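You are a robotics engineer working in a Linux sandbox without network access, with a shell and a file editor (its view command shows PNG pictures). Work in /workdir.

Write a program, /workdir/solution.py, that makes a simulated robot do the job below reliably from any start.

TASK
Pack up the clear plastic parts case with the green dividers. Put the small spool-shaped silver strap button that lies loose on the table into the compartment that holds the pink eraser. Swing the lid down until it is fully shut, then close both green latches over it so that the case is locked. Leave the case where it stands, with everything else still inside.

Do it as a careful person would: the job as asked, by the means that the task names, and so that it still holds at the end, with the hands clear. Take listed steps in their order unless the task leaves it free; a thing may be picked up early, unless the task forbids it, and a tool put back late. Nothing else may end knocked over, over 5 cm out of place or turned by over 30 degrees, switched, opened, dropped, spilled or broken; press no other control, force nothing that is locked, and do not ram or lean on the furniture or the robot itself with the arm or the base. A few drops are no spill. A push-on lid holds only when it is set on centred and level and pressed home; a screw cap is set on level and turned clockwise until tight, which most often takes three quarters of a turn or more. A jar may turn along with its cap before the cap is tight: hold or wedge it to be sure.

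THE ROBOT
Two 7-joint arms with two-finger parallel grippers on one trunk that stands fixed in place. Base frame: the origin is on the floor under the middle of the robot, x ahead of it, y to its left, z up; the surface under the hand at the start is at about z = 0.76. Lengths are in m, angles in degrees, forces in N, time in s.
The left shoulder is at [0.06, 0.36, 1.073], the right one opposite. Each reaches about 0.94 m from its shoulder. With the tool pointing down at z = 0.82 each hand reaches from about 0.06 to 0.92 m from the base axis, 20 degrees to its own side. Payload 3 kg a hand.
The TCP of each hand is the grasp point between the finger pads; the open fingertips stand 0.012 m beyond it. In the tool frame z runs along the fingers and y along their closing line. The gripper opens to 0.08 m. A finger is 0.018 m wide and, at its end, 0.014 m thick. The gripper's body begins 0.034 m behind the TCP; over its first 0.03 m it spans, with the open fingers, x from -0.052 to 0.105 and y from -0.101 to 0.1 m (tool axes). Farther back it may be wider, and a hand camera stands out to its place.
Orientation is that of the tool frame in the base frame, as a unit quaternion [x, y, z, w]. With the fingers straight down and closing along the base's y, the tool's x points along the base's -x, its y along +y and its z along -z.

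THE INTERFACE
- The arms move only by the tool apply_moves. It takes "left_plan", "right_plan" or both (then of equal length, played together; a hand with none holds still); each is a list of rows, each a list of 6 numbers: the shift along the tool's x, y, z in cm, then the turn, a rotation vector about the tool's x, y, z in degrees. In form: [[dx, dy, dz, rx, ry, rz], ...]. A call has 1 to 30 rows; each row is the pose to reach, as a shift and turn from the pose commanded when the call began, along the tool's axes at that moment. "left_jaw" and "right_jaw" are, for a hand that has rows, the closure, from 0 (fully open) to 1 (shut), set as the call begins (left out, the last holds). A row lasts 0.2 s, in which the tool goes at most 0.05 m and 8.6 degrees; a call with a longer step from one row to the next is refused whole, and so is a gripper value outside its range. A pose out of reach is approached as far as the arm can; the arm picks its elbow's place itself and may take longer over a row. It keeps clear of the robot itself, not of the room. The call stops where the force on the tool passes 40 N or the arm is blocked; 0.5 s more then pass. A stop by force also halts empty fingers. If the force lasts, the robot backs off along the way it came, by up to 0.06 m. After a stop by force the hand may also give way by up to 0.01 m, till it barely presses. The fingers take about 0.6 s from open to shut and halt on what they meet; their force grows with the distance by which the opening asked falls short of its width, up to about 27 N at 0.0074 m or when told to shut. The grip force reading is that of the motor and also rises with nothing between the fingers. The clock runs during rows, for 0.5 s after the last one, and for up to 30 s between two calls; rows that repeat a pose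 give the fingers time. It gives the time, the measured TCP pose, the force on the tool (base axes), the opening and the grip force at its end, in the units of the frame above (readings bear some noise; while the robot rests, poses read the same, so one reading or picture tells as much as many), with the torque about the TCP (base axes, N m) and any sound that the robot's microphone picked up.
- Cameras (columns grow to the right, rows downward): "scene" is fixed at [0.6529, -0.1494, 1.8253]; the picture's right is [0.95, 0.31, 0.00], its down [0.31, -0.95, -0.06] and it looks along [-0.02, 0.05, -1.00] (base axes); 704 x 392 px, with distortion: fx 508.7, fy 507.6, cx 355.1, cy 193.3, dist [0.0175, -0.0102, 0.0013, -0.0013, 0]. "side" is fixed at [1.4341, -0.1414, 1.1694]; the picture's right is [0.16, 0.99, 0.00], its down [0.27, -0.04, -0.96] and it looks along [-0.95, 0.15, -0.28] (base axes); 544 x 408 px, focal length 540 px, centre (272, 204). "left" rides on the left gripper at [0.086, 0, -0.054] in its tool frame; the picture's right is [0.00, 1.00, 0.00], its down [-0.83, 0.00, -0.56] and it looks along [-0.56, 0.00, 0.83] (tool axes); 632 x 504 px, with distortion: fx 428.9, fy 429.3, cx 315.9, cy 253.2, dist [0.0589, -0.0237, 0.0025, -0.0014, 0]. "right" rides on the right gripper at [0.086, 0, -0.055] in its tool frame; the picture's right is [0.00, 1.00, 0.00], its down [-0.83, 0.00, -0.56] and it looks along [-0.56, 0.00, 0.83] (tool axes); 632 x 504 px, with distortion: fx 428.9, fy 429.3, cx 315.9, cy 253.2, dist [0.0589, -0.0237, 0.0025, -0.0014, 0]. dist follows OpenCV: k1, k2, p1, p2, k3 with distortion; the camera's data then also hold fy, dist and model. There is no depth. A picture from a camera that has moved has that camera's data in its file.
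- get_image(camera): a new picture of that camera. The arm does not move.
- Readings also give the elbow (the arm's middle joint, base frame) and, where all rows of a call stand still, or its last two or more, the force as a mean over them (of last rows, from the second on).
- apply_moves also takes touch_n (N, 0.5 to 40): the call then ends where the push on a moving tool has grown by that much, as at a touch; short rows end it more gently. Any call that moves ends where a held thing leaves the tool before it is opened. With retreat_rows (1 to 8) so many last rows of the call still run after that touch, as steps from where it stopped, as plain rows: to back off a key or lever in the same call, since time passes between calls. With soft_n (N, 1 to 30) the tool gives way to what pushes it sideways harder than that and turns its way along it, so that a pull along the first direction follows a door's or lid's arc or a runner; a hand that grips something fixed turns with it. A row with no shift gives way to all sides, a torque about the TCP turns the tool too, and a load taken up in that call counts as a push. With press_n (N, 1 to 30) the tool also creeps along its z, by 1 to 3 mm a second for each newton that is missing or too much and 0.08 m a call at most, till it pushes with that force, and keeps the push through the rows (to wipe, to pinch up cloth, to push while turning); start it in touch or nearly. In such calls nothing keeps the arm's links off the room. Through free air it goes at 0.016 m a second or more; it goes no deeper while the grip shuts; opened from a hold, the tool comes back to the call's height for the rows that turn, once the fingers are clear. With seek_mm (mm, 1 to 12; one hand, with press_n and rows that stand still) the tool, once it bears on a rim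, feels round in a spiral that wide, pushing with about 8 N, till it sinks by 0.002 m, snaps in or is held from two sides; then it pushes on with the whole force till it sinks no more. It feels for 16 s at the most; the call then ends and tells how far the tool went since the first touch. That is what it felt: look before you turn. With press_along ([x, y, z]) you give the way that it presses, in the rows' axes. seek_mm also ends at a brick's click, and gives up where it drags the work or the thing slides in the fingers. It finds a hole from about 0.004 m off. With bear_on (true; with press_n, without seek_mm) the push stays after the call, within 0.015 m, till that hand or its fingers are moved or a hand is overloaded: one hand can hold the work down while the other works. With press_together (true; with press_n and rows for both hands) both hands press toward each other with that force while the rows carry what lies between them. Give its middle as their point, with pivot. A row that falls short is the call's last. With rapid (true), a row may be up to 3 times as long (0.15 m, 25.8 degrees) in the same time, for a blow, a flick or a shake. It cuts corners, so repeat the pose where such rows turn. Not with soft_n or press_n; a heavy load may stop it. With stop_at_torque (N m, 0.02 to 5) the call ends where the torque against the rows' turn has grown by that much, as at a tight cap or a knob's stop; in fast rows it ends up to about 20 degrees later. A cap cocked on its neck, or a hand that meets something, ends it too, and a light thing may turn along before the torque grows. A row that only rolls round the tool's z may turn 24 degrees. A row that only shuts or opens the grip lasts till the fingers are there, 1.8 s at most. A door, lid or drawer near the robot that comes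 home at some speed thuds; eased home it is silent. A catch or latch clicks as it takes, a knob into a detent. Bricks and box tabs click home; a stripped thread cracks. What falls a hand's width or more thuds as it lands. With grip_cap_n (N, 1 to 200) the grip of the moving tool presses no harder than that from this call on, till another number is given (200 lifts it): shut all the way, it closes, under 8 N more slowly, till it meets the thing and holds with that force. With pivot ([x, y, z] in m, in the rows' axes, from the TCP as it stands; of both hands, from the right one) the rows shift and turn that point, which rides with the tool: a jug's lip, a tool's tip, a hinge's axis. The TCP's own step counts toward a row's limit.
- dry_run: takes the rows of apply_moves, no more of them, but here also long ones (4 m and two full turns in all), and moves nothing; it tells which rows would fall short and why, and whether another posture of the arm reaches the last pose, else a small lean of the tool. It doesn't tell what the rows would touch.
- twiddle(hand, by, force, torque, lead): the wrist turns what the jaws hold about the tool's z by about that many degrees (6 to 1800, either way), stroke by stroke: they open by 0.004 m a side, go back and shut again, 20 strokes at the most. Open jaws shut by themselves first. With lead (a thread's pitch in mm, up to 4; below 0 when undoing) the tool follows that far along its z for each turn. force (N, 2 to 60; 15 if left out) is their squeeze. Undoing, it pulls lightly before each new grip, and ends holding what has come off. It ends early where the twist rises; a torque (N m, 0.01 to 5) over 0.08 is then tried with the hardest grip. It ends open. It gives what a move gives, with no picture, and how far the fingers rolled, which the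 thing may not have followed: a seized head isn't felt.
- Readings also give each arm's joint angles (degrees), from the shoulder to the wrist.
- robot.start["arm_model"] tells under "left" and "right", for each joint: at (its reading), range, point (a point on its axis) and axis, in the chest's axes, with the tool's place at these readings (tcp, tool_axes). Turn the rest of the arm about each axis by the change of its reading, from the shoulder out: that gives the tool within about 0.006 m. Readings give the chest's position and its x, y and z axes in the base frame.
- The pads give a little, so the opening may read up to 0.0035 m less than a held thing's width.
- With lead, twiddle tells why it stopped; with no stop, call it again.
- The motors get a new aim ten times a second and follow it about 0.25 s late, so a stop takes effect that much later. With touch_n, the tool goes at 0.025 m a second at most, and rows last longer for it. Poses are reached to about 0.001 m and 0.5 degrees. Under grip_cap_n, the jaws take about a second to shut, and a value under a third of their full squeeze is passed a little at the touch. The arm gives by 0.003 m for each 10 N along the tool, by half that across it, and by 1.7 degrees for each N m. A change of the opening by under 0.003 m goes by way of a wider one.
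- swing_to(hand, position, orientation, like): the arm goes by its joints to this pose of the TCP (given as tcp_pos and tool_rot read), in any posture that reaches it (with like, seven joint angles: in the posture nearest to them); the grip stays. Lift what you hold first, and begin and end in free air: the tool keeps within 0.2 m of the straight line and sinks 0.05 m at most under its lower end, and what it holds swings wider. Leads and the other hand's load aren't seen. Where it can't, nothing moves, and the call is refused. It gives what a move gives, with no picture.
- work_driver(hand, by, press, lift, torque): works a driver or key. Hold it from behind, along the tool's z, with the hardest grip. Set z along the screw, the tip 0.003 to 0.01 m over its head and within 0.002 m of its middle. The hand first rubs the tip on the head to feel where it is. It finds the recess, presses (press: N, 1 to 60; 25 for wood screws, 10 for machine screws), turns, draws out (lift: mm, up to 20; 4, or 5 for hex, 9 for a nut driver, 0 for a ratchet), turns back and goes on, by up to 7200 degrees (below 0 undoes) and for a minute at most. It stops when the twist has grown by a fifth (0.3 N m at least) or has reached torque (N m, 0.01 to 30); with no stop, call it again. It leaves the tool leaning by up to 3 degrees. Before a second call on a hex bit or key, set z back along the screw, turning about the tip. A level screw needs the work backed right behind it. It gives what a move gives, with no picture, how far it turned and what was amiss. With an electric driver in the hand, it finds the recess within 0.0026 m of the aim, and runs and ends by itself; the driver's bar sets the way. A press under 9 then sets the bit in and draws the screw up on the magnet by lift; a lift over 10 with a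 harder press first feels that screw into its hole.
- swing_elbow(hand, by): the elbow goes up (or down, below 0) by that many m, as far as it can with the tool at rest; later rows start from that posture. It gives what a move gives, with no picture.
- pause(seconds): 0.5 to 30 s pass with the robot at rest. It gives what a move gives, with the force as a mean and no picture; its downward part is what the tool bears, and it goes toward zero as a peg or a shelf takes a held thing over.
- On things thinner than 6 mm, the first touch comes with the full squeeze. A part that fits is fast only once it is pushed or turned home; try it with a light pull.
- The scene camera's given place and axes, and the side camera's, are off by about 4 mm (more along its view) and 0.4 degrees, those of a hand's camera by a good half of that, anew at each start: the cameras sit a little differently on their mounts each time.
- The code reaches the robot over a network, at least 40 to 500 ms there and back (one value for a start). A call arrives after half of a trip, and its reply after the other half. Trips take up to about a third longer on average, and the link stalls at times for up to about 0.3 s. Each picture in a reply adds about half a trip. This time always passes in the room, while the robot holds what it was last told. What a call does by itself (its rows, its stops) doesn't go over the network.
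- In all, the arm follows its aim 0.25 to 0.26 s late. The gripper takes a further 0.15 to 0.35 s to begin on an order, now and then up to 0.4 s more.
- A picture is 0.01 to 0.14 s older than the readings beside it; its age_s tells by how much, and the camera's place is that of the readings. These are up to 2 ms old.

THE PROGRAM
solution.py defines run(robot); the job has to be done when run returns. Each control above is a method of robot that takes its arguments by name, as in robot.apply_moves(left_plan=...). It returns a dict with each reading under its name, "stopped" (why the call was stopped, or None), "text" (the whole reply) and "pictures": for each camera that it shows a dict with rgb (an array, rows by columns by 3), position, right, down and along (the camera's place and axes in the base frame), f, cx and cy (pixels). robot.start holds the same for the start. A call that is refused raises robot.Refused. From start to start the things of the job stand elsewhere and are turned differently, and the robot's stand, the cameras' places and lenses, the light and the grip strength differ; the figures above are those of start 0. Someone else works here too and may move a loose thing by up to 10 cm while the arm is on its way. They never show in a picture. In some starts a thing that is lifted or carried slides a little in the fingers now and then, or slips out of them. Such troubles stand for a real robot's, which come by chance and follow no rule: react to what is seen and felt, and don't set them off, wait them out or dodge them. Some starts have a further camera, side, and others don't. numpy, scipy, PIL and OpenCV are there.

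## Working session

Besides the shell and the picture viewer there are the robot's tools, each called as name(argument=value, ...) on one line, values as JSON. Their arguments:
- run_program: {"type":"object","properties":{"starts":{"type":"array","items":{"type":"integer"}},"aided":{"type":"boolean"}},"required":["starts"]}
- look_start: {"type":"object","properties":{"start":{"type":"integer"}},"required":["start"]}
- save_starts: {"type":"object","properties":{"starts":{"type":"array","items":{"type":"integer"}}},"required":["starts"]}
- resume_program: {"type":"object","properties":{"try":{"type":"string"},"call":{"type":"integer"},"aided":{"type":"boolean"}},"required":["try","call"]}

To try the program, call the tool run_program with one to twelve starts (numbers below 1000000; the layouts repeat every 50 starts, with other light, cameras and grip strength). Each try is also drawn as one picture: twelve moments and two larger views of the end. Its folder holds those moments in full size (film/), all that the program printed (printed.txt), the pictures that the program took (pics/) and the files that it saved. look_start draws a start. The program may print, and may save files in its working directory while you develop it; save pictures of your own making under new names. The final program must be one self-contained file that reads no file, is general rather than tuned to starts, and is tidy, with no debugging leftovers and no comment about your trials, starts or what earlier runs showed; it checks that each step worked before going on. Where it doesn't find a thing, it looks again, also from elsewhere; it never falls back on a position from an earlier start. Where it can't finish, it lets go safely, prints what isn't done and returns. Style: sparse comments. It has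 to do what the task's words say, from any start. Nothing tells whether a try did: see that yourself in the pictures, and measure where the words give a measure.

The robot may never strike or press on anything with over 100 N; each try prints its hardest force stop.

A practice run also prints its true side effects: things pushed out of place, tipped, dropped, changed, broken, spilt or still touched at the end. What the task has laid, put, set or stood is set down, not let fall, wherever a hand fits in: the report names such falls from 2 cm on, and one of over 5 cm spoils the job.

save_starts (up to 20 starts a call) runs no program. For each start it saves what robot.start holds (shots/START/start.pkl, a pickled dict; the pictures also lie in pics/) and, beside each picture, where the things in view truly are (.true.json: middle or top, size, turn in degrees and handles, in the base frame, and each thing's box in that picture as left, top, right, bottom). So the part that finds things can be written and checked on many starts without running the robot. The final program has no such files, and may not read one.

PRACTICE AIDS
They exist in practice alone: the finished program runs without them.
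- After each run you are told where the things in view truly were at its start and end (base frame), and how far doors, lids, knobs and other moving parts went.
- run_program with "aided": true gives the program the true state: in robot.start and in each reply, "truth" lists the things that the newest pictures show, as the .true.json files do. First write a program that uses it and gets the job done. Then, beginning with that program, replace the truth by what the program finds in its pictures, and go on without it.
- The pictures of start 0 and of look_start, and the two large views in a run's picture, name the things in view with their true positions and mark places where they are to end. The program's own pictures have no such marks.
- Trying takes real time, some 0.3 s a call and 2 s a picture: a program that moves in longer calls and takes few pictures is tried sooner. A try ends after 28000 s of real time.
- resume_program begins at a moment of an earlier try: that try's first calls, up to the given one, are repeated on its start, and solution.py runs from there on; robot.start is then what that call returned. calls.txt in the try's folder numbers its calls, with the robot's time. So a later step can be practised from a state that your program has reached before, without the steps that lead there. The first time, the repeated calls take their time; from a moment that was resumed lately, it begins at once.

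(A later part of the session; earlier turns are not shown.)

```bash
cd /workdir && wc -l src/*.py && cat src/a_vision.py
```

```text
  394 src/a_vision.py
  146 src/b_arm.py
   74 src/c_plan.py
  314 src/d_job.py
   35 src/dev.py
   10 src/dev2.py
   11 src/x1.py
   56 src/x_gather.py
   29 src/x_grip.py
   15 src/x_track.py
 1084 total
"""Put the strap button in with the eraser, shut the parts case and close both latches."""
import functools
import itertools

import cv2
import numpy as np
from scipy.ndimage import distance_transform_edt
from scipy.spatial.transform import Rotation

TABLE = 0.76
X_AXIS, Y_AXIS, UP = np.eye(3)

# The case, in its own axes: u along it, v toward the latches, w up from the table.
HALF_LENGTH, HALF_WIDTH, FLOOR, RIM, LID_TOP = 0.1145, 0.064, 0.004, 0.034, 0.044
HINGE_V, LID_LENGTH, LID_OPEN = -0.065, 0.134, 100.0
DIVIDERS = (-0.018, 0.0625)
LATCHES = (-0.085, 0.079)
LATCH_PIVOT, LATCH_LENGTH, LATCH_OPEN = (0.0673, 0.0095), 0.0367, 80.0

# The button's outline as (place along its axis, radius), in mm.
SPOOL = np.array([(-11.8, 0), (-11.7, 6.8), (-11.2, 7.4), (-10.0, 7.4), (-9.5, 7.0), (-6.8, 3.6),
                  (-2.5, 3.6), (-0.8, 7.0), (-0.3, 7.4), (1.2, 7.4), (1.7, 7.0), (2.4, 4.0),
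                  (8.7, 4.0), (9.4, 7.0), (9.9, 7.4), (11.2, 7.4), (11.7, 6.8), (11.8, 0)])
SPOOL_LENGTH, SPOOL_RADIUS = 0.023, 0.0075

CAMERA_AT = np.array([0.086, 0.0, -0.054])
FINGER_ROW = 368


class Unfinished(Exception):
    pass


# ---------------------------------------------------------------- geometry

def unit(v):
    v = np.asarray(v, float)
    return v / np.linalg.norm(v)


def turn(axis, degrees):
    return Rotation.from_rotvec(unit(axis) * np.radians(degrees)).as_matrix()


def heading(degrees):
    return turn(UP, degrees)[:, 0]


def axes(z, x):
    z = unit(z)
    x = unit(x - z * (x @ z))
    return np.column_stack([x, np.cross(z, x), z])


def upright(yaw, lean=0.0, toward=0.0):
    """Fingers down, tool x at `yaw`, the wrist leaning toward the heading `toward`."""
    return turn(heading(toward + 90), lean) @ axes(-UP, heading(yaw))


def corners(*spans):
    return np.array(list(itertools.product(*spans)))


class Case:
    def __init__(self, x, y, yaw, latches=(LATCH_OPEN, LATCH_OPEN)):
        self.origin = np.array([x, y, TABLE])
        self.yaw = yaw
        self.rot = turn(UP, yaw)
        self.latches = tuple(np.clip(latches, 0, LATCH_OPEN))

    def world(self, local):
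        return self.origin + np.asarray(local, float) @ self.rot.T

    def local(self, world):
        return (world - self.origin) @ self.rot

    def green_parts(self):
        parts = [corners((u - 0.0014, u + 0.0014), (-0.0593, 0.0593), (FLOOR, 0.03)) for u in DIVIDERS]
        for u, angle in zip(LATCHES, self.latches):
            plate = corners((-0.0165, 0.0165), (-0.0005, 0.0005), (0, LATCH_LENGTH))
            hook = corners((-0.0165, 0.0165), (-0.0148, 0.0005), (LATCH_LENGTH - 0.0017, LATCH_LENGTH))
            parts += [box @ turn(X_AXIS, -angle).T + (u, *LATCH_PIVOT) for box in (plate, hook)]
        return [self.world(part) for part in parts]

    def bay(self, u):
        """The span along the case of the compartment at `u`."""
        walls = (-HALF_LENGTH, *DIVIDERS, HALF_LENGTH)
        i = np.searchsorted(DIVIDERS, u)
        return walls[i], walls[i + 1]

    def covers(self, world, span=(-HALF_LENGTH, HALF_LENGTH), margin=0.0):
        u, v, _ = self.local(world).T
        return (u > span[0] - margin) & (u < span[1] + margin) & (np.abs(v) < HALF_WIDTH + margin)

    def open_shape(self):
        """Points along the tops of the walls, dividers and latches, and on the open lid."""
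        us, vs = np.linspace(-HALF_LENGTH, HALF_LENGTH, 90), np.linspace(-HALF_WIDTH, HALF_WIDTH, 50)
        lid = corners(us, np.linspace(0, LID_LENGTH, 50), [0, 0.01]) @ turn(X_AXIS, LID_OPEN).T + (0, HINGE_V, RIM)
        return self.world(np.vstack([
            corners(us, (0.003 - HALF_WIDTH, HALF_WIDTH - 0.003), [RIM]),
            corners((0.003 - HALF_LENGTH, *DIVIDERS, HALF_LENGTH - 0.003), vs, [RIM]), lid,
            *(corners(u + np.linspace(-0.017, 0.017, 12), np.linspace(0.067, 0.104, 12), [0.028]) for u in LATCHES)]))


# ---------------------------------------------------------------- pictures

def project(pic, points):
    d = np.asarray(points, float) - pic["position"]
    depth = np.maximum(d @ pic["along"], 1e-3)
    x, y = np.clip(d @ pic["right"] / depth, -1.2, 1.2), np.clip(d @ pic["down"] / depth, -1.2, 1.2)
    k1, k2, p1, p2, k3 = pic.get("dist", np.zeros(5))
    r2 = x * x + y * y
    gain = 1 + r2 * (k1 + r2 * (k2 + r2 * k3))
    xd = x * gain + 2 * p1 * x * y + p2 * (r2 + 2 * x * x)
    yd = y * gain + 2 * p2 * x * y + p1 * (r2 + 2 * y * y)
    return np.stack([pic["f"] * xd + pic["cx"], pic.get("fy", pic["f"]) * yd + pic["cy"]], -1)


def in_view(pic, pixels, margin=0):
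    rows, cols = pic["rgb"].shape[:2]
    far = np.array([cols, pic.get("clear_rows", rows)]) - 1 - margin
    return ((pixels >= margin) & (pixels <= far)).all(-1)


def level_grid(centre, reach, step, yaw=0.0):
    n = int(round(reach / step))
    x, y = np.meshgrid(*[np.arange(-n, n + 1) * step] * 2)
    return centre + np.dstack([x, y, 0 * x]) @ turn(UP, yaw).T


def resample(pic, image, points):
    pixels = project(pic, points).astype(np.float32)
    values = cv2.remap(image, pixels, None, cv2.INTER_CUBIC, borderMode=cv2.BORDER_REPLICATE)
    return values, in_view(pic, pixels)


def shifted(pic, shift):
    """The picture with its camera moved by `shift` in the camera's own axes."""
    return dict(pic, position=pic["position"] + shift @ np.array([pic["right"], pic["down"], pic["along"]]))


def smooth(image, sigma):
    return cv2.GaussianBlur(image, (0, 0), sigma)


def colour_gains(pic):
    white = ((pic["rgb"][::6, ::6] / np.float32(255)) ** 6).mean((0, 1)) ** (1 / 6)
    return white.mean() / white


def balanced(pic):
    return cv2.split(smooth(pic["rgb"] * colour_gains(pic), 0.7))


def greenness(pic):
    r, g, b = balanced(pic)
    excess = g - (r + b) / 2
    pure = np.clip((g - np.maximum(r, b)) / (g + 15) / 0.05, 0, 1)
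    peak = cv2.dilate(excess * pure, np.ones((7, 7)))
    return np.clip(2 * excess / np.maximum(peak, 18) - 0.5, 0, 1) * cv2.dilate(pure, np.ones((3, 3)))


def pinkness(pic):
    r, g, b = balanced(pic)
    return ((r > 1.3 * g) & (b > 1.05 * g) & (r > 70)).astype(np.float32)


# ---------------------------------------------------------------- finding the case

def draw_case(pic, case):
    rows, cols = pic["rgb"].shape[:2]
    image = np.zeros((2 * rows, 2 * cols), np.uint8)
    for part in case.green_parts():
        hull = cv2.convexHull(((2 * project(pic, part) + 0.5) * 16).astype(np.int32))
        cv2.fillConvexPoly(image, hull, 255, cv2.LINE_AA, 4)
    return cv2.resize(image, (cols, rows), interpolation=cv2.INTER_AREA).astype(np.float32) / 255


def spot_case(pic):
    """The best match for the open case's green parts anywhere on the table."""
    step = 0.003
    grid = level_grid(np.array([0.65, 0.0, TABLE + 0.02]), 0.7, step)
    green, seen = resample(pic, greenness(pic), grid)
    green, best = green * seen, (-np.inf, None)
    for yaw in range(-180, 180, 4):
        model = np.zeros((101, 101), np.float32)
        for part in Case(0, 0, yaw).green_parts():
            cv2.fillConvexPoly(model, cv2.convexHull(np.int32(part[:, :2] / step + 50.5)), 1.0)
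        score = cv2.matchTemplate(green, smooth(model, 1) - smooth(model, 5), cv2.TM_CCORR)
        row, col = np.unravel_index(score.argmax(), score.shape)
        if score[row, col] > best[0]:
            best = score[row, col], Case(*grid[row + 50, col + 50, :2], yaw)
    return best[1]


def descend(residual, x, steps, rounds):
    """Damped Gauss-Newton with central differences of the given sizes."""
    for _ in range(rounds):
        jac = np.stack([(residual(x + d) - residual(x - d)) / 2 for d in np.diag(steps)], 1)
        move = np.linalg.solve(jac.T @ jac + 0.05 * np.eye(len(x)), jac.T @ residual(x))
        x = x - np.clip(move, -3, 3) * steps
    return x


def fit_case(pics, guess, latches=False, mount=False):
    """Fits the green parts' outlines; gives the case, the share of them seen, and the camera's shift."""
    greens = [greenness(pic) for pic in pics]
    near = [cv2.dilate(draw_case(pic, Case(*guess.origin[:2], guess.yaw)), np.ones((81, 81))) > 0 for pic in pics]
    for pic, mask in zip(pics, near):
        mask[pic.get("clear_rows", len(mask)):] = False
    x = np.array([*guess.origin[:2], guess.yaw, *guess.latches, 0, 0, 0], float)
    shape = [0, 1, 2] + [3, 4] * latches
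    steps = np.array([0.0005, 0.0005, 0.3, 1.5, 1.5, 0.0005, 0.0005, 0.001])

    def drawn(x):
        return [draw_case(shifted(pic, x[5:]), Case(*x[:3], x[3:5])) for pic in pics]

    def misfit(x, sigma):
        return np.concatenate([smooth(d - g, sigma)[m] for d, g, m in zip(drawn(x), greens, near)])

    def with_values(which, values):
        y = x.copy()
        y[which] = values
        return y

    for sigma, which in ((5.0, [0, 1, 2]), (2.5, shape), (1.2, shape + [5, 6, 7] * mount)):
        for i in [3, 4] * latches:
            x[i] = min(range(0, 81, 5), key=lambda a: (misfit(with_values(i, a), sigma) ** 2).sum())
        x[which] = descend(lambda v: misfit(with_values(which, v), sigma), x[which], steps[which] * sigma, 5)
    share = min((d * g)[m].sum() / max(d[m].sum(), 1) for d, g, m in zip(drawn(x), greens, near))
    return Case(*x[:3], x[3:5]), share, x[5:]


def find_eraser(pic, case):
    """The eraser's top face as points in the case's axes, or None."""
    grid = level_grid(case.origin + UP * (FLOOR + 0.012), HALF_LENGTH, 0.001, case.yaw)
    pink, seen = resample(pic, pinkness(pic), grid)
    local = case.local(grid)
    mask = (pink > 0.5) & seen & (np.abs(local[..., 1]) < HALF_WIDTH - 0.004)
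    count, labels, stats, _ = cv2.connectedComponentsWithStats(mask.astype(np.uint8))
    if count < 2 or stats[1:, cv2.CC_STAT_AREA].max() < 400:
        return None
    return local[labels == 1 + stats[1:, cv2.CC_STAT_AREA].argmax()]


def find_contents(pic, case, span):
    """Points on whatever lies on the floor of a compartment, in the case's axes."""
    grid = level_grid(case.origin + UP * (FLOOR + 0.005), HALF_LENGTH, 0.002, case.yaw)
    rgb, seen = resample(pic, smooth(pic["rgb"].astype(np.float32), 1.5), grid)
    inside = seen & case.covers(grid.reshape(-1, 3), span, -0.014).reshape(seen.shape)
    tint = rgb[..., 0] / (rgb.sum(2) + 30)
    return case.local(grid[inside & (np.abs(tint - np.median(tint[inside])) > 0.025)]) + UP * 0.006


# ---------------------------------------------------------------- finding the button

def spool_surface():
    """Points on the button, their normals, and the light that reaches them: the grooves' sides get less."""
    run = np.r_[0, np.cumsum(np.linalg.norm(np.diff(SPOOL, axis=0), axis=1))]
    s, r = (np.interp(np.arange(0, run[-1], 0.25), run, column) for column in SPOOL.T)
    ds, dr = np.gradient(s) / 0.25, np.gradient(r) / 0.25
    a = np.linspace(0, 2 * np.pi, 140)[:, None]
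    points = np.dstack([s + 0 * a, r * np.cos(a), r * np.sin(a)]).reshape(-1, 3) / 1000
    normals = np.dstack([-dr + 0 * a, ds * np.cos(a), ds * np.sin(a)]).reshape(-1, 3)
    light = np.where((np.abs(dr) > 0.3) & (np.abs(s) < 11) & (r < 7), 0.6, 1.0)
    return points, normals / np.linalg.norm(normals, axis=1, keepdims=True), np.tile(light, len(a))


SPOOL_POINTS, SPOOL_NORMALS, SPOOL_LIGHT = spool_surface()
PIXEL, PATTERN_HALF = 0.0007, 25


def edge_directions(image, floor):
    g = np.dstack([cv2.Sobel(image, cv2.CV_32F, 1, 0), cv2.Sobel(image, cv2.CV_32F, 0, 1)]) / 8
    return g / np.sqrt((g * g).sum(2, keepdims=True) + floor * floor)


@functools.lru_cache(maxsize=3000)
def spool_patterns(slope_x, slope_y, yaw):
    """Edges of the mirror-like spool along a line of sight: on dark ground, on light ground, and its ribs alone."""
    rot = turn(UP, yaw)
    d = rot.T @ unit((slope_x, slope_y, -1))
    front = np.flatnonzero(SPOOL_NORMALS @ d < 0)
    front = front[np.argsort(-SPOOL_POINTS[front] @ d)]
    points, normals, light = SPOOL_POINTS[front], SPOOL_NORMALS[front], SPOOL_LIGHT[front]
    skyward = (1 + d[2]) / 2 - (normals @ d) * normals[:, 2]
    size = 2 * PATTERN_HALF + 1
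    flat = (points - d * points[:, 2:] / d[2]) @ rot.T
    col, row = np.clip((2 * flat[:, :2] / PIXEL + size).astype(int), 0, 2 * size - 1).T
    image = np.zeros((2 * size, 2 * size, 3), np.float32)
    image[row, col] = np.c_[light > 0, 0.4 * light * (1 - skyward), 0.15 * light * skyward + np.exp(20 * skyward - 20)]
    body, mirror, shine = cv2.split(cv2.resize(image, (size, size), interpolation=cv2.INTER_AREA))
    ground = mirror + (1 - body) * (1 - 0.6 * smooth(body, 0.007 / PIXEL))
    axis = np.float32(rot[:2, 0])
    ribs = ((edge_directions(shine, 0.7) @ axis) * (body > 0.9))[..., None] * axis
    patterns = edge_directions(shine + 0.1 * ground, 0.04), edge_directions(shine + ground, 0.04), ribs
    return [p / (30 * np.linalg.norm(p)) for p in patterns]


def spool_scores(pic, centre, reach, yaws):
    """How well the button fits, by yaw and by place on the grid round `centre`; NaN where unseen."""
    rgb, seen = resample(pic, pic["rgb"], level_grid(centre, reach + PATTERN_HALF * PIXEL, PIXEL))
    edges = edge_directions(smooth(np.sqrt(rgb.mean(2, dtype=np.float32)), 0.75), 0.6)
    sight = centre - pic["position"]
    slope = np.round(sight[:2] / -sight[2] / 0.125) * 0.125
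    fits = [[cv2.matchTemplate(edges, p, cv2.TM_CCORR) for p in spool_patterns(*slope, yaw % 360)] for yaw in yaws]
    dark, light, ribs = np.swapaxes(fits, 0, 1).clip(0)
    inner = np.s_[PATTERN_HALF:-PATTERN_HALF, PATTERN_HALF:-PATTERN_HALF]
    whole = cv2.erode(seen.astype(np.uint8), np.ones((35, 35)))[inner] > 0
    colour = smooth(rgb * colour_gains(pic), 0.003 / PIXEL)[inner]
    grey = np.exp(-0.8 * colour.std(2) / (colour.mean(2) + 10))
    return np.where(whole, grey * np.cbrt(2 * ribs * np.maximum(dark, light) ** 2), np.nan)


def nearest_views(pics, place, count):
    seeing = [pic for pic in pics if in_view(pic, project(pic, place))]
    return sorted(seeing, key=lambda pic: np.linalg.norm(pic["position"] - place))[:count]


def best_spool(pics, centre, reach, yaws):
    """The best fit near `centre` as (score, place, yaw). Only a thing at the right height fits all views."""
    views = np.array([spool_scores(pic, centre, reach, yaws) for pic in pics])
    seen, views = ~np.isnan(views), np.nan_to_num(views)
    if len(pics) > 1:
        views = np.array([[smooth(cv2.dilate(s, np.ones((3, 3))), 0.6) for s in view] for view in views])
    score = (views * seen).sum(0) / np.maximum(seen.sum(0), min(2, len(pics)))
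    k, row, col = np.unravel_index(score.argmax(), score.shape)
    return float(score[k, row, col]), level_grid(centre, reach, PIXEL)[row, col], int(yaws[k])


def spool_candidates(pics, case):
    """The best fits in single pictures, each followed along its ray to the height that suits all of them."""
    def along_ray(peak):
        _, place, yaw, pic = peak
        ray, base = place - pic["position"], FLOOR * case.covers(place)
        for rise in (0, 0.008, 0.012, 0.016, 0.02):
            centre = place + ray * (base + rise) / ray[2]
            views = nearest_views(pics, centre, 4)
            if len(views) > 1:
                score, *pose = best_spool(views, centre, 0.003, yaw + np.array([-10, 0, 10, 170, 180, 190]))
                yield score - 0.02 * (rise > 0), *pose

    tiles = level_grid(np.array([0.66, 0.0, TABLE + SPOOL_RADIUS]), 0.6, 0.06).reshape(-1, 3)
    peaks = [(*best_spool([pic], tile, 0.031, range(0, 180, 15)), pic)
             for tile in tiles if abs(tile[0] - 0.66) < 0.33 for pic in nearest_views(pics, tile, 2)]
    hits = [max(along_ray(peak), key=lambda hit: hit[0], default=None)
            for peak in sorted(peaks, key=lambda peak: -peak[0])[:20]]
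    return sorted(filter(None, hits), key=lambda hit: -hit[0])


# ---------------------------------------------------------------- what stands on the table

def stereo_points(a, b):
    """Raised points seen in two pictures taken from about the same height."""
    step, span = 0.001, 128
    base = b["position"] - a["position"]
    if np.linalg.norm(base[:2]) < 0.025 or abs(base[2]) > 0.01:
        return np.empty((0, 3))
    yaw = np.degrees(np.arctan2(base[1], base[0]))
    centre = a["position"] - a["along"] * (a["position"][2] - TABLE) / a["along"][2]
    grid = level_grid(centre, 0.42, step, yaw)
    (left, left_seen), (right, right_seen) = (resample(pic, pic["rgb"], grid) for pic in (a, b))
    matcher = cv2.StereoSGBM_create(-16, span, 5, P1=600, P2=3600, disp12MaxDiff=1, uniquenessRatio=15,
                                    speckleWindowSize=150, speckleRange=1)
    shift = matcher.compute(left, right).astype(np.float32) / 16
    cols, rows = np.meshgrid(*(np.arange(n, dtype=np.float32) for n in shift.shape[::-1]))
    right, right_seen = (cv2.remap(im, cols - shift, rows, cv2.INTER_LINEAR) for im in (right, np.uint8(right_seen)))
    p, q = (cv2.Sobel(smooth(np.sqrt(im.mean(2, dtype=np.float32)), 1), cv2.CV_32F, 1, 0) for im in (left, right))
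    energy = smooth(p * p + q * q, 3)
    good = (shift > -16) & (energy > 0.5) & (2 * smooth(p * q, 3) > 0.8 * energy)
    good &= cv2.erode(np.uint8(left_seen) & right_seen, np.ones((9, 9))) > 0
    share = shift[good] * step / (shift[good] * step + np.linalg.norm(base))
    points = grid[good] + (a["position"] - grid[good]) * share[:, None]
    return points[points[:, 2] > TABLE + 0.009]


class Room:
    """Distances to what stands round `centre`; each point counts as a post down to the table."""
    STEP, REACH, HEIGHT = 0.003, 0.33, 0.27

    def __init__(self, points, centre):
        self.corner = np.array([centre[0] - self.REACH, centre[1] - self.REACH, TABLE])
        size = int(2 * self.REACH / self.STEP)
        cells = ((points - self.corner) / self.STEP).round().astype(int)
        cells = cells[(cells[:, :2] >= 0).all(1) & (cells[:, :2] < size).all(1)]
        top = np.full((size, size), -1)
        np.maximum.at(top, tuple(cells[:, :2].T), cells[:, 2])
        top[0, 0] = 0
        free = np.arange(int(self.HEIGHT / self.STEP)) > top[..., None]
        self.distance = distance_transform_edt(free) * self.STEP

    def clearance(self, points):
        cells = ((points - self.corner) / self.STEP).round().astype(int)
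        return self.distance[tuple(np.clip(cells, 0, np.array(self.distance.shape) - 1).T)].min()
```

```bash
cd /workdir && cat src/b_arm.py src/c_plan.py
```

```text
# ---------------------------------------------------------------- the arms

SHOULDERS = {"left": np.array([0.06, 0.36, 1.073]), "right": np.array([0.06, -0.36, 1.073])}
FULL_OPENING, TIP, ARM_RADIUS = 0.08, 0.012, 0.065
TRAVEL, APPROACH = TABLE + 0.23, 0.11


def surface_points(*spans, gap=0.008):
    ticks = [np.linspace(a, b, 2 + int(abs(b - a) / gap)) for a, b in spans]
    points = corners(*ticks)
    return points[np.any([np.isin(points[:, i], span) for i, span in enumerate(spans)], 0)]


HAND = np.vstack([surface_points(*box) for box in (
    ((-0.022, 0.022), (-0.101, 0.101), (-0.075, -0.035)),
    ((-0.032, 0.032), (-0.103, 0.103), (-0.105, -0.075)),
    ((-0.052, -0.025), (-0.019, 0.019), (-0.082, -0.042)),
    ((0.064, 0.105), (-0.018, 0.018), (-0.085, -0.046)),
    ((-0.045, 0.045), (-0.045, 0.045), (-0.200, -0.105)))])


@functools.lru_cache
def finger_points(opening):
    half = opening / 2
    one = np.vstack([surface_points((-0.009, 0.009), (half, half + 0.014), (-0.008, TIP), gap=0.005),
                     surface_points((-0.0105, 0.0105), (half + 0.008, half + 0.026), (-0.035, -0.02))])
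    return np.vstack([one, one * (1, -1, 1)])


class Arm:
    def __init__(self, robot, side):
        self.robot, self.side, self.shoulder = robot, side, SHOULDERS[side]
        self.reading = robot.start
        self.aim = None
        self.mount = np.zeros(3)
        model = robot.start["arm_model"][side]
        sense = -np.sign(np.dot(model["axis"][6], np.asarray(model["tool_axes"])[2]))
        self.roll_range = np.sort(sense * np.array(model["range"][6]))

    def read(self, name):
        return self.reading[f"{self.side}_{name}"]

    def pose(self):
        return np.array(self.read("tcp_pos")), Rotation.from_quat(self.read("tool_rot")).as_matrix()

    def wrist_roll(self, pos, rot):
        """The roll that the last joint needs for this pose, and the tool's yaw counted to match it."""
        out = pos - 0.207 * rot[:, 2] - self.shoulder
        bearing = np.degrees(np.arctan2(out[1], out[0]))
        yaw = np.degrees(np.arctan2(rot[1, 0] + rot[0, 1], rot[0, 0] - rot[1, 1]))
        middle = self.roll_range.mean()
        roll = (yaw - bearing - middle) % 360 - 180 + middle
        return roll, roll + bearing + 180

    def forearm(self, pos, rot):
        """The middles of balls that cover the wrist joint and the forearm next to it."""
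        flange = pos - 0.207 * rot[:, 2]
        side = unit(np.cross(rot[:, 2], self.shoulder - flange))
        joint = flange + 0.088 * np.cross(side, rot[:, 2])
        inward = unit(self.shoulder - joint)
        return joint + np.array([0 * side, 0.055 * side, -0.055 * side, 0.08 * inward, 0.16 * inward])

    def reaches(self, pos, rot):
        stretch = np.linalg.norm(self.forearm(pos, rot)[0] - self.shoulder)
        roll = self.wrist_roll(pos, rot)[0]
        return 0.25 < stretch < 0.708 and self.roll_range[0] + 4 < roll < self.roll_range[1] - 4

    def path(self, start, poses, step, angle):
        """Short steps through the poses; lean and yaw change evenly, within the last joint's range."""
        def numbers(pos, rot):
            yaw = self.wrist_roll(pos, rot)[1]
            return np.r_[pos, Rotation.from_matrix(rot @ upright(yaw).T).as_rotvec(degrees=True), yaw]

        stations, out = [numbers(*pose) for pose in (start, *poses)], []
        for a, b in zip(stations, stations[1:]):
            sweep = abs(b[6] - a[6]) + np.linalg.norm(b[3:6] - a[3:6])
            count = max(1, int(np.ceil(max(np.linalg.norm(b[:3] - a[:3]) / step, sweep / angle))))
            out += [(x[:3], Rotation.from_rotvec(x[3:6], degrees=True).as_matrix() @ upright(x[6]))
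                    for x in np.linspace(a, b, count + 1)[1:]]
        return out

    def plan(self, start, poses):
        p0, r0 = start
        rows = [np.zeros(6)]
        for p, r in poses:
            spin = Rotation.from_matrix(r0.T @ r).as_rotvec(degrees=True)
            if np.linalg.norm(spin - rows[-1][3:]) > 180:
                spin -= 360 * unit(spin)
            rows.append(np.r_[(p - p0) @ r0 * 100, spin])
        return {f"{self.side}_plan": [row.tolist() for row in rows[1:]]}

    def move(self, *poses, opening=None, step=0.045, settle=2, pressing=False, **options):
        """Goes through the poses; tells whether it got there. `pressing`: the tool is held off its last aim."""
        start = self.aim if pressing and self.aim else self.pose()
        path = self.path(start, poses, step, 7.5)
        path += path[-1:] * settle
        if opening is not None:
            options[f"{self.side}_jaw"] = float(np.clip(1 - opening / FULL_OPENING, 0, 1))
        for first in range(0, len(path), 22):
            rows = path[first:first + 22]
            self.reading = self.robot.apply_moves(**self.plan(start, rows), **options)
            start = self.aim = rows[-1]
            if self.reading["stopped"] or "out of reach" in self.reading["text"]:
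                self.aim = None
                return False
        return True

    def route(self, pos, rot, height):
        """The way to a pose by a height that clears what is on the table."""
        here, held = self.pose()
        via = [(np.r_[p[:2], height], r) for p, r in ((here, held), (pos, rot)) if p[2] < height - 0.01]
        return [*via, (pos, rot)]

    def travel(self, pos, rot, opening=None, height=TRAVEL):
        return self.move(*self.route(pos, rot, height), opening=opening)

    def could(self, *poses):
        rows = self.path(self.pose(), poses, 0.2, 30)
        try:
            return not self.robot.dry_run(**self.plan(self.pose(), rows)).get(f"{self.side} hand would fall short")
        except self.robot.Refused:
            return False

    def park(self):
        self.travel(np.array([0.42, 1.17 * self.shoulder[1], 1.1]), upright(180))

    def grip(self, opening, rows=5):
        self.move(self.pose(), opening=opening, settle=rows)

    def heard(self, sound):
        return any(line.startswith("heard") and sound in line for line in self.reading["text"].splitlines())

    def look(self):
        pic = self.robot.get_image(camera=self.side)["pictures"][self.side]
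        return shifted(dict(pic, clear_rows=FINGER_ROW), self.mount)

    def look_at(self, target, yaw, height=0.24):
        """A picture with `target` in the middle of the part that the fingers leave clear."""
        inward = unit((self.shoulder - target) * (1, 1, 0))
        pos = target + UP * height + heading(yaw) * (0.47 * (height + 0.054) - CAMERA_AT[0])
        while not self.reaches(pos, upright(yaw)) and (self.shoulder - pos) @ inward > 0.4:
            pos = pos + 0.01 * inward
        self.travel(pos, upright(yaw), height=min(TRAVEL, pos[2]))
        return self.look()


# ---------------------------------------------------------------- choosing poses

def hand_gap(arm, room, pos, rot, opening):
    """The hand's least distance to the room on its way in along the fingers."""
    body, fingers = HAND @ rot.T + pos, finger_points(opening) @ rot.T + pos
    steps = np.linspace(0, APPROACH, 5)[:, None] * rot[:, 2]
    return min(body[:, 2].min() - TABLE, room.clearance(arm.forearm(pos, rot)) - ARM_RADIUS,
               *(room.clearance(body - step) for step in steps),
               *(room.clearance(fingers - step / 2) + 0.003 for step in steps))


def gap_cost(gap):
    return 600 * max(0.02 - gap, 0) + 2500 * max(0.01 - gap, 0)


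def over(place, rot, opening):
    """Where the tool has `place` between its pads, toward their lower side, the fingertips just off the ground."""
    point = place + rot[:, 0] * np.clip(0.012 * rot[2, 0], -0.004, 0.004)
    rise = place[2] - SPOOL_RADIUS + 0.001 - point[2] - (finger_points(opening) @ rot[2]).min()
    return point + rot[:, 2] * rise / rot[2, 2]


def cheapest(arm, room, choices):
    """Of (cost, place, rot, opening) choices, the cheapest ones that are in reach and clear, best first."""
    found = []
    for cost, place, rot, opening in sorted(choices, key=lambda choice: choice[0]):
        if found and cost > min(f[0] for f in found) + 8:
            break
        pos = over(place, rot, opening)
        if arm.reaches(pos, rot) and arm.reaches(pos - APPROACH * rot[:, 2], rot):
            gap = hand_gap(arm, room, pos, rot, opening)
            if gap > 0.004:
                found.append((cost + gap_cost(gap), pos, rot, opening))
    return [f[1:] for f in sorted(found, key=lambda f: f[0])]


def grasp_choices(yaw):
    """Grips from all sides; narrow, square ones whose closing line stays level cost least."""
    for spin, pitch, roll in itertools.product(range(0, 360, 10), range(-42, 43, 6), range(-12, 13, 3)):
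        cos, sin = np.abs(heading(spin)[:2])
        width = SPOOL_LENGTH * sin + 2 * SPOOL_RADIUS * cos
        rot = upright(yaw + spin) @ turn(Y_AXIS, pitch) @ turn(X_AXIS, roll)
        cost = 300 * width + 8 * sin * cos + 0.15 * abs(pitch) + 0.15 * roll ** 2
        yield cost, rot, round(width + 0.015 - 0.0004 * abs(roll), 3)


def release_choices(case, span, opening):
    """Ways to set the button down on a compartment's floor; upright ones near its middle cost least."""
    for yaw, pitch, roll in itertools.product(range(0, 360, 15), range(-25, 26, 5), range(-20, 21, 5)):
        rot = upright(case.yaw + yaw) @ turn(Y_AXIS, pitch) @ turn(X_AXIS, roll)
        for du, v in itertools.product((-0.008, 0, 0.008), (-0.008, 0, 0.008)):
            place = case.world((np.mean(span) + du, v, FLOOR + SPOOL_RADIUS))
            yield 0.2 * abs(pitch) + 0.4 * abs(roll) + 150 * np.hypot(du, v), place, rot, opening


def lid_pose(case, angle):
    """The shut fingers behind the lid when it stands at `angle`."""
    touch = turn(X_AXIS, angle) @ (0, 0.108, 0.009) + (0, HINGE_V, RIM)
    return case.world(touch + (0, -0.014, TIP)), upright(case.yaw + 180)


def latch_pose(case, index, angle, lid_top, spare):
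    """One fingertip rests on the lid and holds the case; the other pad lies under the latch's outer corner."""
    inboard = -np.sign(LATCHES[index])
    anchor = np.array([LATCHES[index] + 0.006 * inboard, 0.036, lid_top])
    _, dv, dw = turn(X_AXIS, -angle) @ (0, 0.0005, LATCH_LENGTH) + (0, *LATCH_PIVOT) - anchor
    overlap, span = np.interp(angle, (0, 45, 70), (0.009, 0.007, 0.005)), np.hypot(dv, dw)
    tilt = np.degrees(np.arctan2(-dw, dv) + np.arcsin(overlap / span))
    opening = np.sqrt(span ** 2 - overlap ** 2) + spare
    lean = case.rot @ turn(X_AXIS, -tilt)
    pos = case.world(anchor) + lean @ (0, opening / 2, TIP)
    return (pos, lean @ upright(0 if inboard > 0 else 180)), opening
```

```bash
cd /workdir && cat src/d_job.py; cat mk.sh
```

```text
# ---------------------------------------------------------------- the job

SEEN, FAINT = 0.28, 0.16
CARRY, PRESS = TABLE + 0.17, 0.007


class Job:
    def __init__(self, robot):
        self.robot = robot
        self.left, self.right = Arm(robot, "left"), Arm(robot, "right")
        self.case = self.span = self.contents = self.lid_top = None
        self.standing = np.empty((0, 3))
        self.busy = self.taken_from = None
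        self.lifted, self.failed_grips = False, []
        self.todo = ["put the strap button in with the eraser", "shut the lid", "close both latches"]

    def use(self, arm):
        """Only one arm is out over the table at a time."""
        if self.busy not in (None, arm):
            self.busy.park()
        self.busy = arm
        return arm

    def overviews(self):
        yield self.robot.start["pictures"]["scene"]
        self.right.park()
        yield self.robot.get_image(camera="scene")["pictures"]["scene"]
        for y, x in itertools.product((-0.25, -0.05, -0.45), (0.65, 0.5, 0.8)):
            yield self.right.look_at(np.array([x, y, TABLE]), 180, 0.3)

    def rough_case(self):
        for pic in self.overviews():
            case, share, _ = fit_case([pic], spot_case(pic))
            if share > 0.6:
                return case
        raise Unfinished("the case is not in sight")

    def case_view(self, arm, yaw, side=0.035, height=0.25):
        aim = self.case.world((0, side, 0.02)) + 0.015 * heading(self.case.yaw + yaw)
        return arm.look_at(aim, self.case.yaw + yaw, height)

    def find_case(self):
        """Views from opposite sides give the case's place and how the right camera sits on its hand."""
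        self.left.park()
        arm = self.use(self.right)
        self.case = self.rough_case()
        pics = [self.case_view(arm, yaw, side) for yaw, side in ((180, 0.08), (180, 0.02), (0, 0.02), (0, 0.08))]
        self.case, share, arm.mount = fit_case(pics, self.case, mount=True)
        pics = [shifted(pic, arm.mount) for pic in pics]
        erasers = [(e, pic) for pic in pics for e in [find_eraser(pic, self.case)] if e is not None]
        if share < 0.6 or not erasers:
            raise Unfinished("the case with the eraser is not in sight")
        self.span = self.case.bay(erasers[0][0][:, 0].mean())
        self.contents = np.vstack([erasers[0][0], find_contents(erasers[0][1], self.case, self.span)])
        self.note_standing(pics[:2])
        self.note_standing(pics[2:])

    def align_left_camera(self):
        pic = self.case_view(self.use(self.left), 180)
        seen, share, mount = fit_case([pic], self.case, mount=True)
        mount += np.array([pic["right"], pic["down"], pic["along"]]) @ (self.case.origin - seen.origin)
        if share > 0.6 and np.linalg.norm(mount) < 0.025:
            self.left.mount = mount

    def refit_case(self, pic, latches=False):
        """The case as this picture shows it, even if it was moved; None if it can't be made out."""
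        fits = [fit_case([pic], self.case, latches)]
        if fits[0][1] < 0.8:
            fits.append(fit_case([pic], spot_case(pic), latches))
        case, share, _ = max(fits, key=lambda fit: fit[1])
        return case if share > 0.6 else None

    def measure_case(self, arm, yaw, latches=False):
        for spin, height in ((0, 0.25), (0, 0.32), (-90, 0.25), (-180, 0.25)):
            case = self.refit_case(self.case_view(arm, yaw + spin, height=height), latches)
            if case:
                self.case = case
                return
        raise Unfinished("the case can't be made out")

    def note_standing(self, pics):
        """Keeps what stands outside the case; stereo misreads clear plastic, so its own shape is used."""
        points = np.vstack([stereo_points(a, b) for a, b in zip(pics, pics[1:])])
        u, v, _ = self.case.local(points).T
        own = (np.abs(u) < HALF_LENGTH + 0.015) & (v > -0.12) & (v < 0.11)
        self.standing = np.vstack([self.standing, points[~own]])

    def room(self, place):
        """What is in the hand's way round the button at `place`, less the button and what it lies on."""
        near = np.linalg.norm((self.standing - place)[:, :2], axis=1) < 0.03
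        others = self.standing[self.standing[:, 2] > place[2] + np.where(near, 0.018, 0.001)]
        return Room(np.vstack([others, self.case.open_shape(), self.case.world(self.contents)]), place)

    def sweep(self, y, xs):
        arm = self.use(self.left if y > -0.1 else self.right)
        pics = []
        for i, x in enumerate(xs):
            pos = np.array([x, y + (0.03 if i % 2 else -0.03), TABLE + 0.27])
            while pos[0] > 0.5 and not arm.reaches(pos, upright(180)):
                pos[0] -= 0.01
            arm.travel(pos, upright(180), opening=FULL_OPENING)
            pics.append(arm.look())
        self.note_standing(pics)
        return pics

    def find_button(self, hint, missed):
        """Looks round `hint`, then strip by strip over the table; each miss at a place counts against it."""
        strips = [(y, np.linspace(0.36, 0.81, 9)) for y in (0.23, 0.0, -0.25, 0.12, 0.3, -0.12)]
        if hint is not None:
            strips.insert(0, (np.clip(hint[1], -0.3, 0.3), np.clip(hint[0] - 0.2, 0.33, 0.59) + np.arange(5) * 0.055))
        best = 0, hint, 0
        for y, xs in strips:
            for score, place, yaw in spool_candidates(self.sweep(y, xs), self.case):
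                score -= 0.03 * sum(np.linalg.norm(place - old) < 0.012 for old in missed)
                if score > best[0] and (self.lifted or not self.case.covers(place)):
                    best = score, place, yaw
            if best[0] > SEEN:
                break
        return best

    def first_possible(self, arm, plans, height):
        """The first plan that the arm can carry out from where it is."""
        for pos, rot, opening in plans[:3] + plans[3::max(1, len(plans) // 12)]:
            if arm.could(*arm.route(pos - APPROACH * rot[:, 2], rot, height), (pos, rot)):
                return pos, rot, opening
        return None

    def plan_grip(self, place, yaw):
        """The arm and the plan for the best grip; grips like one that failed here come last."""
        room = self.room(place)
        failed = [closing for old, closing in self.failed_grips if np.linalg.norm(old - place) < 0.02]
        choices = [(cost + 25 * sum(abs(rot[:, 1] @ closing) > 0.9 for closing in failed), place, rot, opening)
                   for cost, rot, opening in grasp_choices(yaw)]
        for arm in (self.left, self.right):
            plans = cheapest(arm, room, choices)
            plan = plans and self.first_possible(self.use(arm), plans, TRAVEL)
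            if plan:
                return arm, plan
        return None, None

    def pick(self, place, yaw):
        """Picks the button up, checking on the way in that it still lies there; gives the arm that has it."""
        arm, plan = self.plan_grip(place, yaw)
        if not arm:
            return None
        pos, rot, opening = plan
        back = -rot[:, 2]
        self.failed_grips.append((place, rot[:, 1]))
        if not arm.travel(pos + APPROACH * back, rot, opening=opening):
            return None
        score, seen, seen_yaw = best_spool([arm.look()], place, 0.015, range(0, 360, 10))
        if score < SEEN or np.linalg.norm(seen - place) > 0.008 or abs((seen_yaw - yaw + 90) % 180 - 90) > 25:
            return None
        pos = pos + (seen - place) / 2
        if (arm.move((pos + 0.03 * back, rot), step=0.025) and arm.move((pos + 0.025 * back, rot))
                and arm.move((pos + 0.004 * back, rot), step=0.004, touch_n=8)):
            arm.move((pos, rot))
            arm.grip(0)
        if self.holds(arm):
            self.lifted = True
            arm.move((pos + 0.01 * (UP + back), rot), (pos + APPROACH * back, rot), step=0.02)
        if self.holds(arm):
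            self.failed_grips.clear()
            self.taken_from = arm, plan
            return arm
        arm.grip(opening)
        arm.move((pos + APPROACH * back, rot))
        return None

    @staticmethod
    def holds(arm):
        return 0.008 < arm.read("opening") < 0.029 and arm.read("grip_force") > 8

    def set_down(self, arm, pos, rot, opening):
        """Lowers the button till it touches, lets go and backs out; tells whether it was held all the way."""
        back = -rot[:, 2]
        arm.move((pos + 0.05 * back, rot))
        if self.holds(arm):
            arm.move((pos + 0.018 * back, rot), step=0.02)
        held = self.holds(arm)
        if held:
            arm.move((pos - 0.006 * back, rot), step=0.003, touch_n=5)
        arm.grip(opening)
        self.taken_from = None
        arm.move((arm.pose()[0] + 0.04 * back, rot), (pos + APPROACH * back, rot), step=0.02)
        return held

    def carry_to_case(self, arm):
        """Carries the button over the eraser's compartment and sets it down once the case is seen in place."""
        opening = round(max(arm.read("opening"), 0.015) + 0.008, 3)
        for _ in range(4):
            plans = cheapest(arm, self.room(self.case.origin), release_choices(self.case, self.span, opening))
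            plan = self.first_possible(arm, plans, CARRY)
            if not plan:
                break
            pos, rot, _ = plan
            arrived = arm.travel(pos - APPROACH * rot[:, 2], rot, height=CARRY)
            if not arrived:
                arm.grip(0)
            if not self.holds(arm):
                self.taken_from = None
                return False
            seen = arrived and self.refit_case(arm.look())
            if seen and np.linalg.norm(seen.world(self.case.local(pos)) - pos) < 0.005:
                return self.set_down(arm, *plan)
            self.measure_case(arm, 180)
        raise Unfinished("the compartment is out of reach")

    def button_is_in(self, arm):
        middle = self.case.world((np.mean(self.span), 0, FLOOR + SPOOL_RADIUS))
        for yaw in (90, 180):
            pic = arm.look_at(middle, self.case.yaw + yaw, 0.19)
            score, place, _ = best_spool([pic], middle, 0.06, range(0, 360, 10))
            if score > SEEN and self.case.covers(place, self.span):
                return True
        return False

    def pack_button(self):
        place, missed, placed = None, [], False
        for _ in range(10):
            score, place, yaw = self.find_button(place, missed)
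            inside = score > SEEN and self.case.covers(place, self.span)
            if placed and (inside or score < SEEN):
                return
            if score < FAINT:
                raise Unfinished("the strap button is not in sight")
            arm = self.pick(place, yaw)
            if not arm:
                if inside:
                    return
                missed.append(place)
                continue
            placed = self.carry_to_case(arm)
            place = arm.pose()[0]
            if placed and self.button_is_in(arm):
                return
        raise Unfinished("the strap button could not be moved")

    def swing_lid(self, arm):
        """Pushes the lid over from behind and presses it down; tells whether its top is as low as a shut lid's."""
        pos, rot = lid_pose(self.case, LID_OPEN + 12)
        arc = [lid_pose(self.case, angle) for angle in np.arange(LID_OPEN + 6, 9, -6)]
        if not (arm.travel(pos + 0.05 * UP, rot, opening=0) and arm.move((pos, rot), step=0.02) and arm.move(*arc)):
            return False
        for _ in range(2):
            arm.move((lid_pose(self.case, 0)[0] - 0.006 * UP, rot), step=0.002, touch_n=6)
            pos = arm.pose()[0]
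            self.lid_top = pos[2] - TIP - TABLE
            arm.move((pos + 0.015 * UP, rot))
            if abs(self.lid_top - LID_TOP) < 0.003:
                return True
        return False

    def shut_lid(self):
        for _ in range(3):
            self.measure_case(self.use(self.right), 180)
            if self.swing_lid(self.right):
                return
        raise Unfinished("the lid does not go fully down")

    def close_latch(self, index):
        """Pinches the latch up and over the lid, the squeeze running a little ahead of the lift."""
        arm = self.right
        (pos, rot), opening = latch_pose(self.case, index, LATCH_OPEN, self.lid_top, 0.004)
        if not (arm.travel(pos + 0.05 * UP, rot, opening=opening, height=CARRY)
                and arm.move((pos + 0.008 * UP, rot), step=0.005, touch_n=10)):
            return
        arm.move((pos + 0.004 * UP, rot))
        arm.move((pos - PRESS * UP, rot), step=0.003)
        for angle in (80, 69, 58, 48, 38, 29, 20, 11, 3):
            (pos, rot), opening = latch_pose(self.case, index, angle, self.lid_top, -0.002)
            moved = arm.move((pos - PRESS * UP, rot), opening=opening, settle=1, pressing=True)
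            shoves = angle < 70 and np.dot(arm.read("ft_force"), self.case.rot[:, 1]) > 5
            if not moved or shoves or arm.heard("click"):
                break
        (pos, rot), opening = latch_pose(self.case, index, angle, self.lid_top, 0.003)
        arm.move((pos - PRESS * UP, rot), opening=opening, settle=1, pressing=True)
        arm.move((pos + 0.012 * UP, rot), (pos + 0.07 * UP, rot), step=0.02, pressing=True)

    def close_latches(self):
        for _ in range(7):
            self.measure_case(self.right, 180, latches=True)
            loose = [i for i in (1, 0) if self.case.latches[i] > 7]
            if not loose:
                return
            self.close_latch(loose[0])
        raise Unfinished("a latch stays open")

    def carry_out(self):
        self.find_case()
        self.align_left_camera()
        for step in (self.pack_button, self.shut_lid, self.close_latches):
            step()
            self.todo.pop(0)

    def withdraw(self):
        """Puts the button back if it is still in the hand, and takes the arm out of the way."""
        if self.taken_from:
            arm, (pos, rot, opening) = self.taken_from
            arm.travel(pos - APPROACH * rot[:, 2], rot)
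            self.set_down(arm, pos, rot, opening)
        if self.busy:
            self.busy.park()


def run(robot):
    job = Job(robot)
    try:
        job.carry_out()
    except (Unfinished, robot.Refused) as reason:
        print(f"Stopped: {reason}. Not done: {', '.join(job.todo)}.")
    job.withdraw()
cd /workdir; cat src/a_vision.py src/b_arm.py src/c_plan.py src/d_job.py > m.py
if [ "$1" = final ]; then cp m.py solution.py; else cat m.py src/dev.py src/dev2.py $1 > solution.py; fi
python -c "import solution"
```

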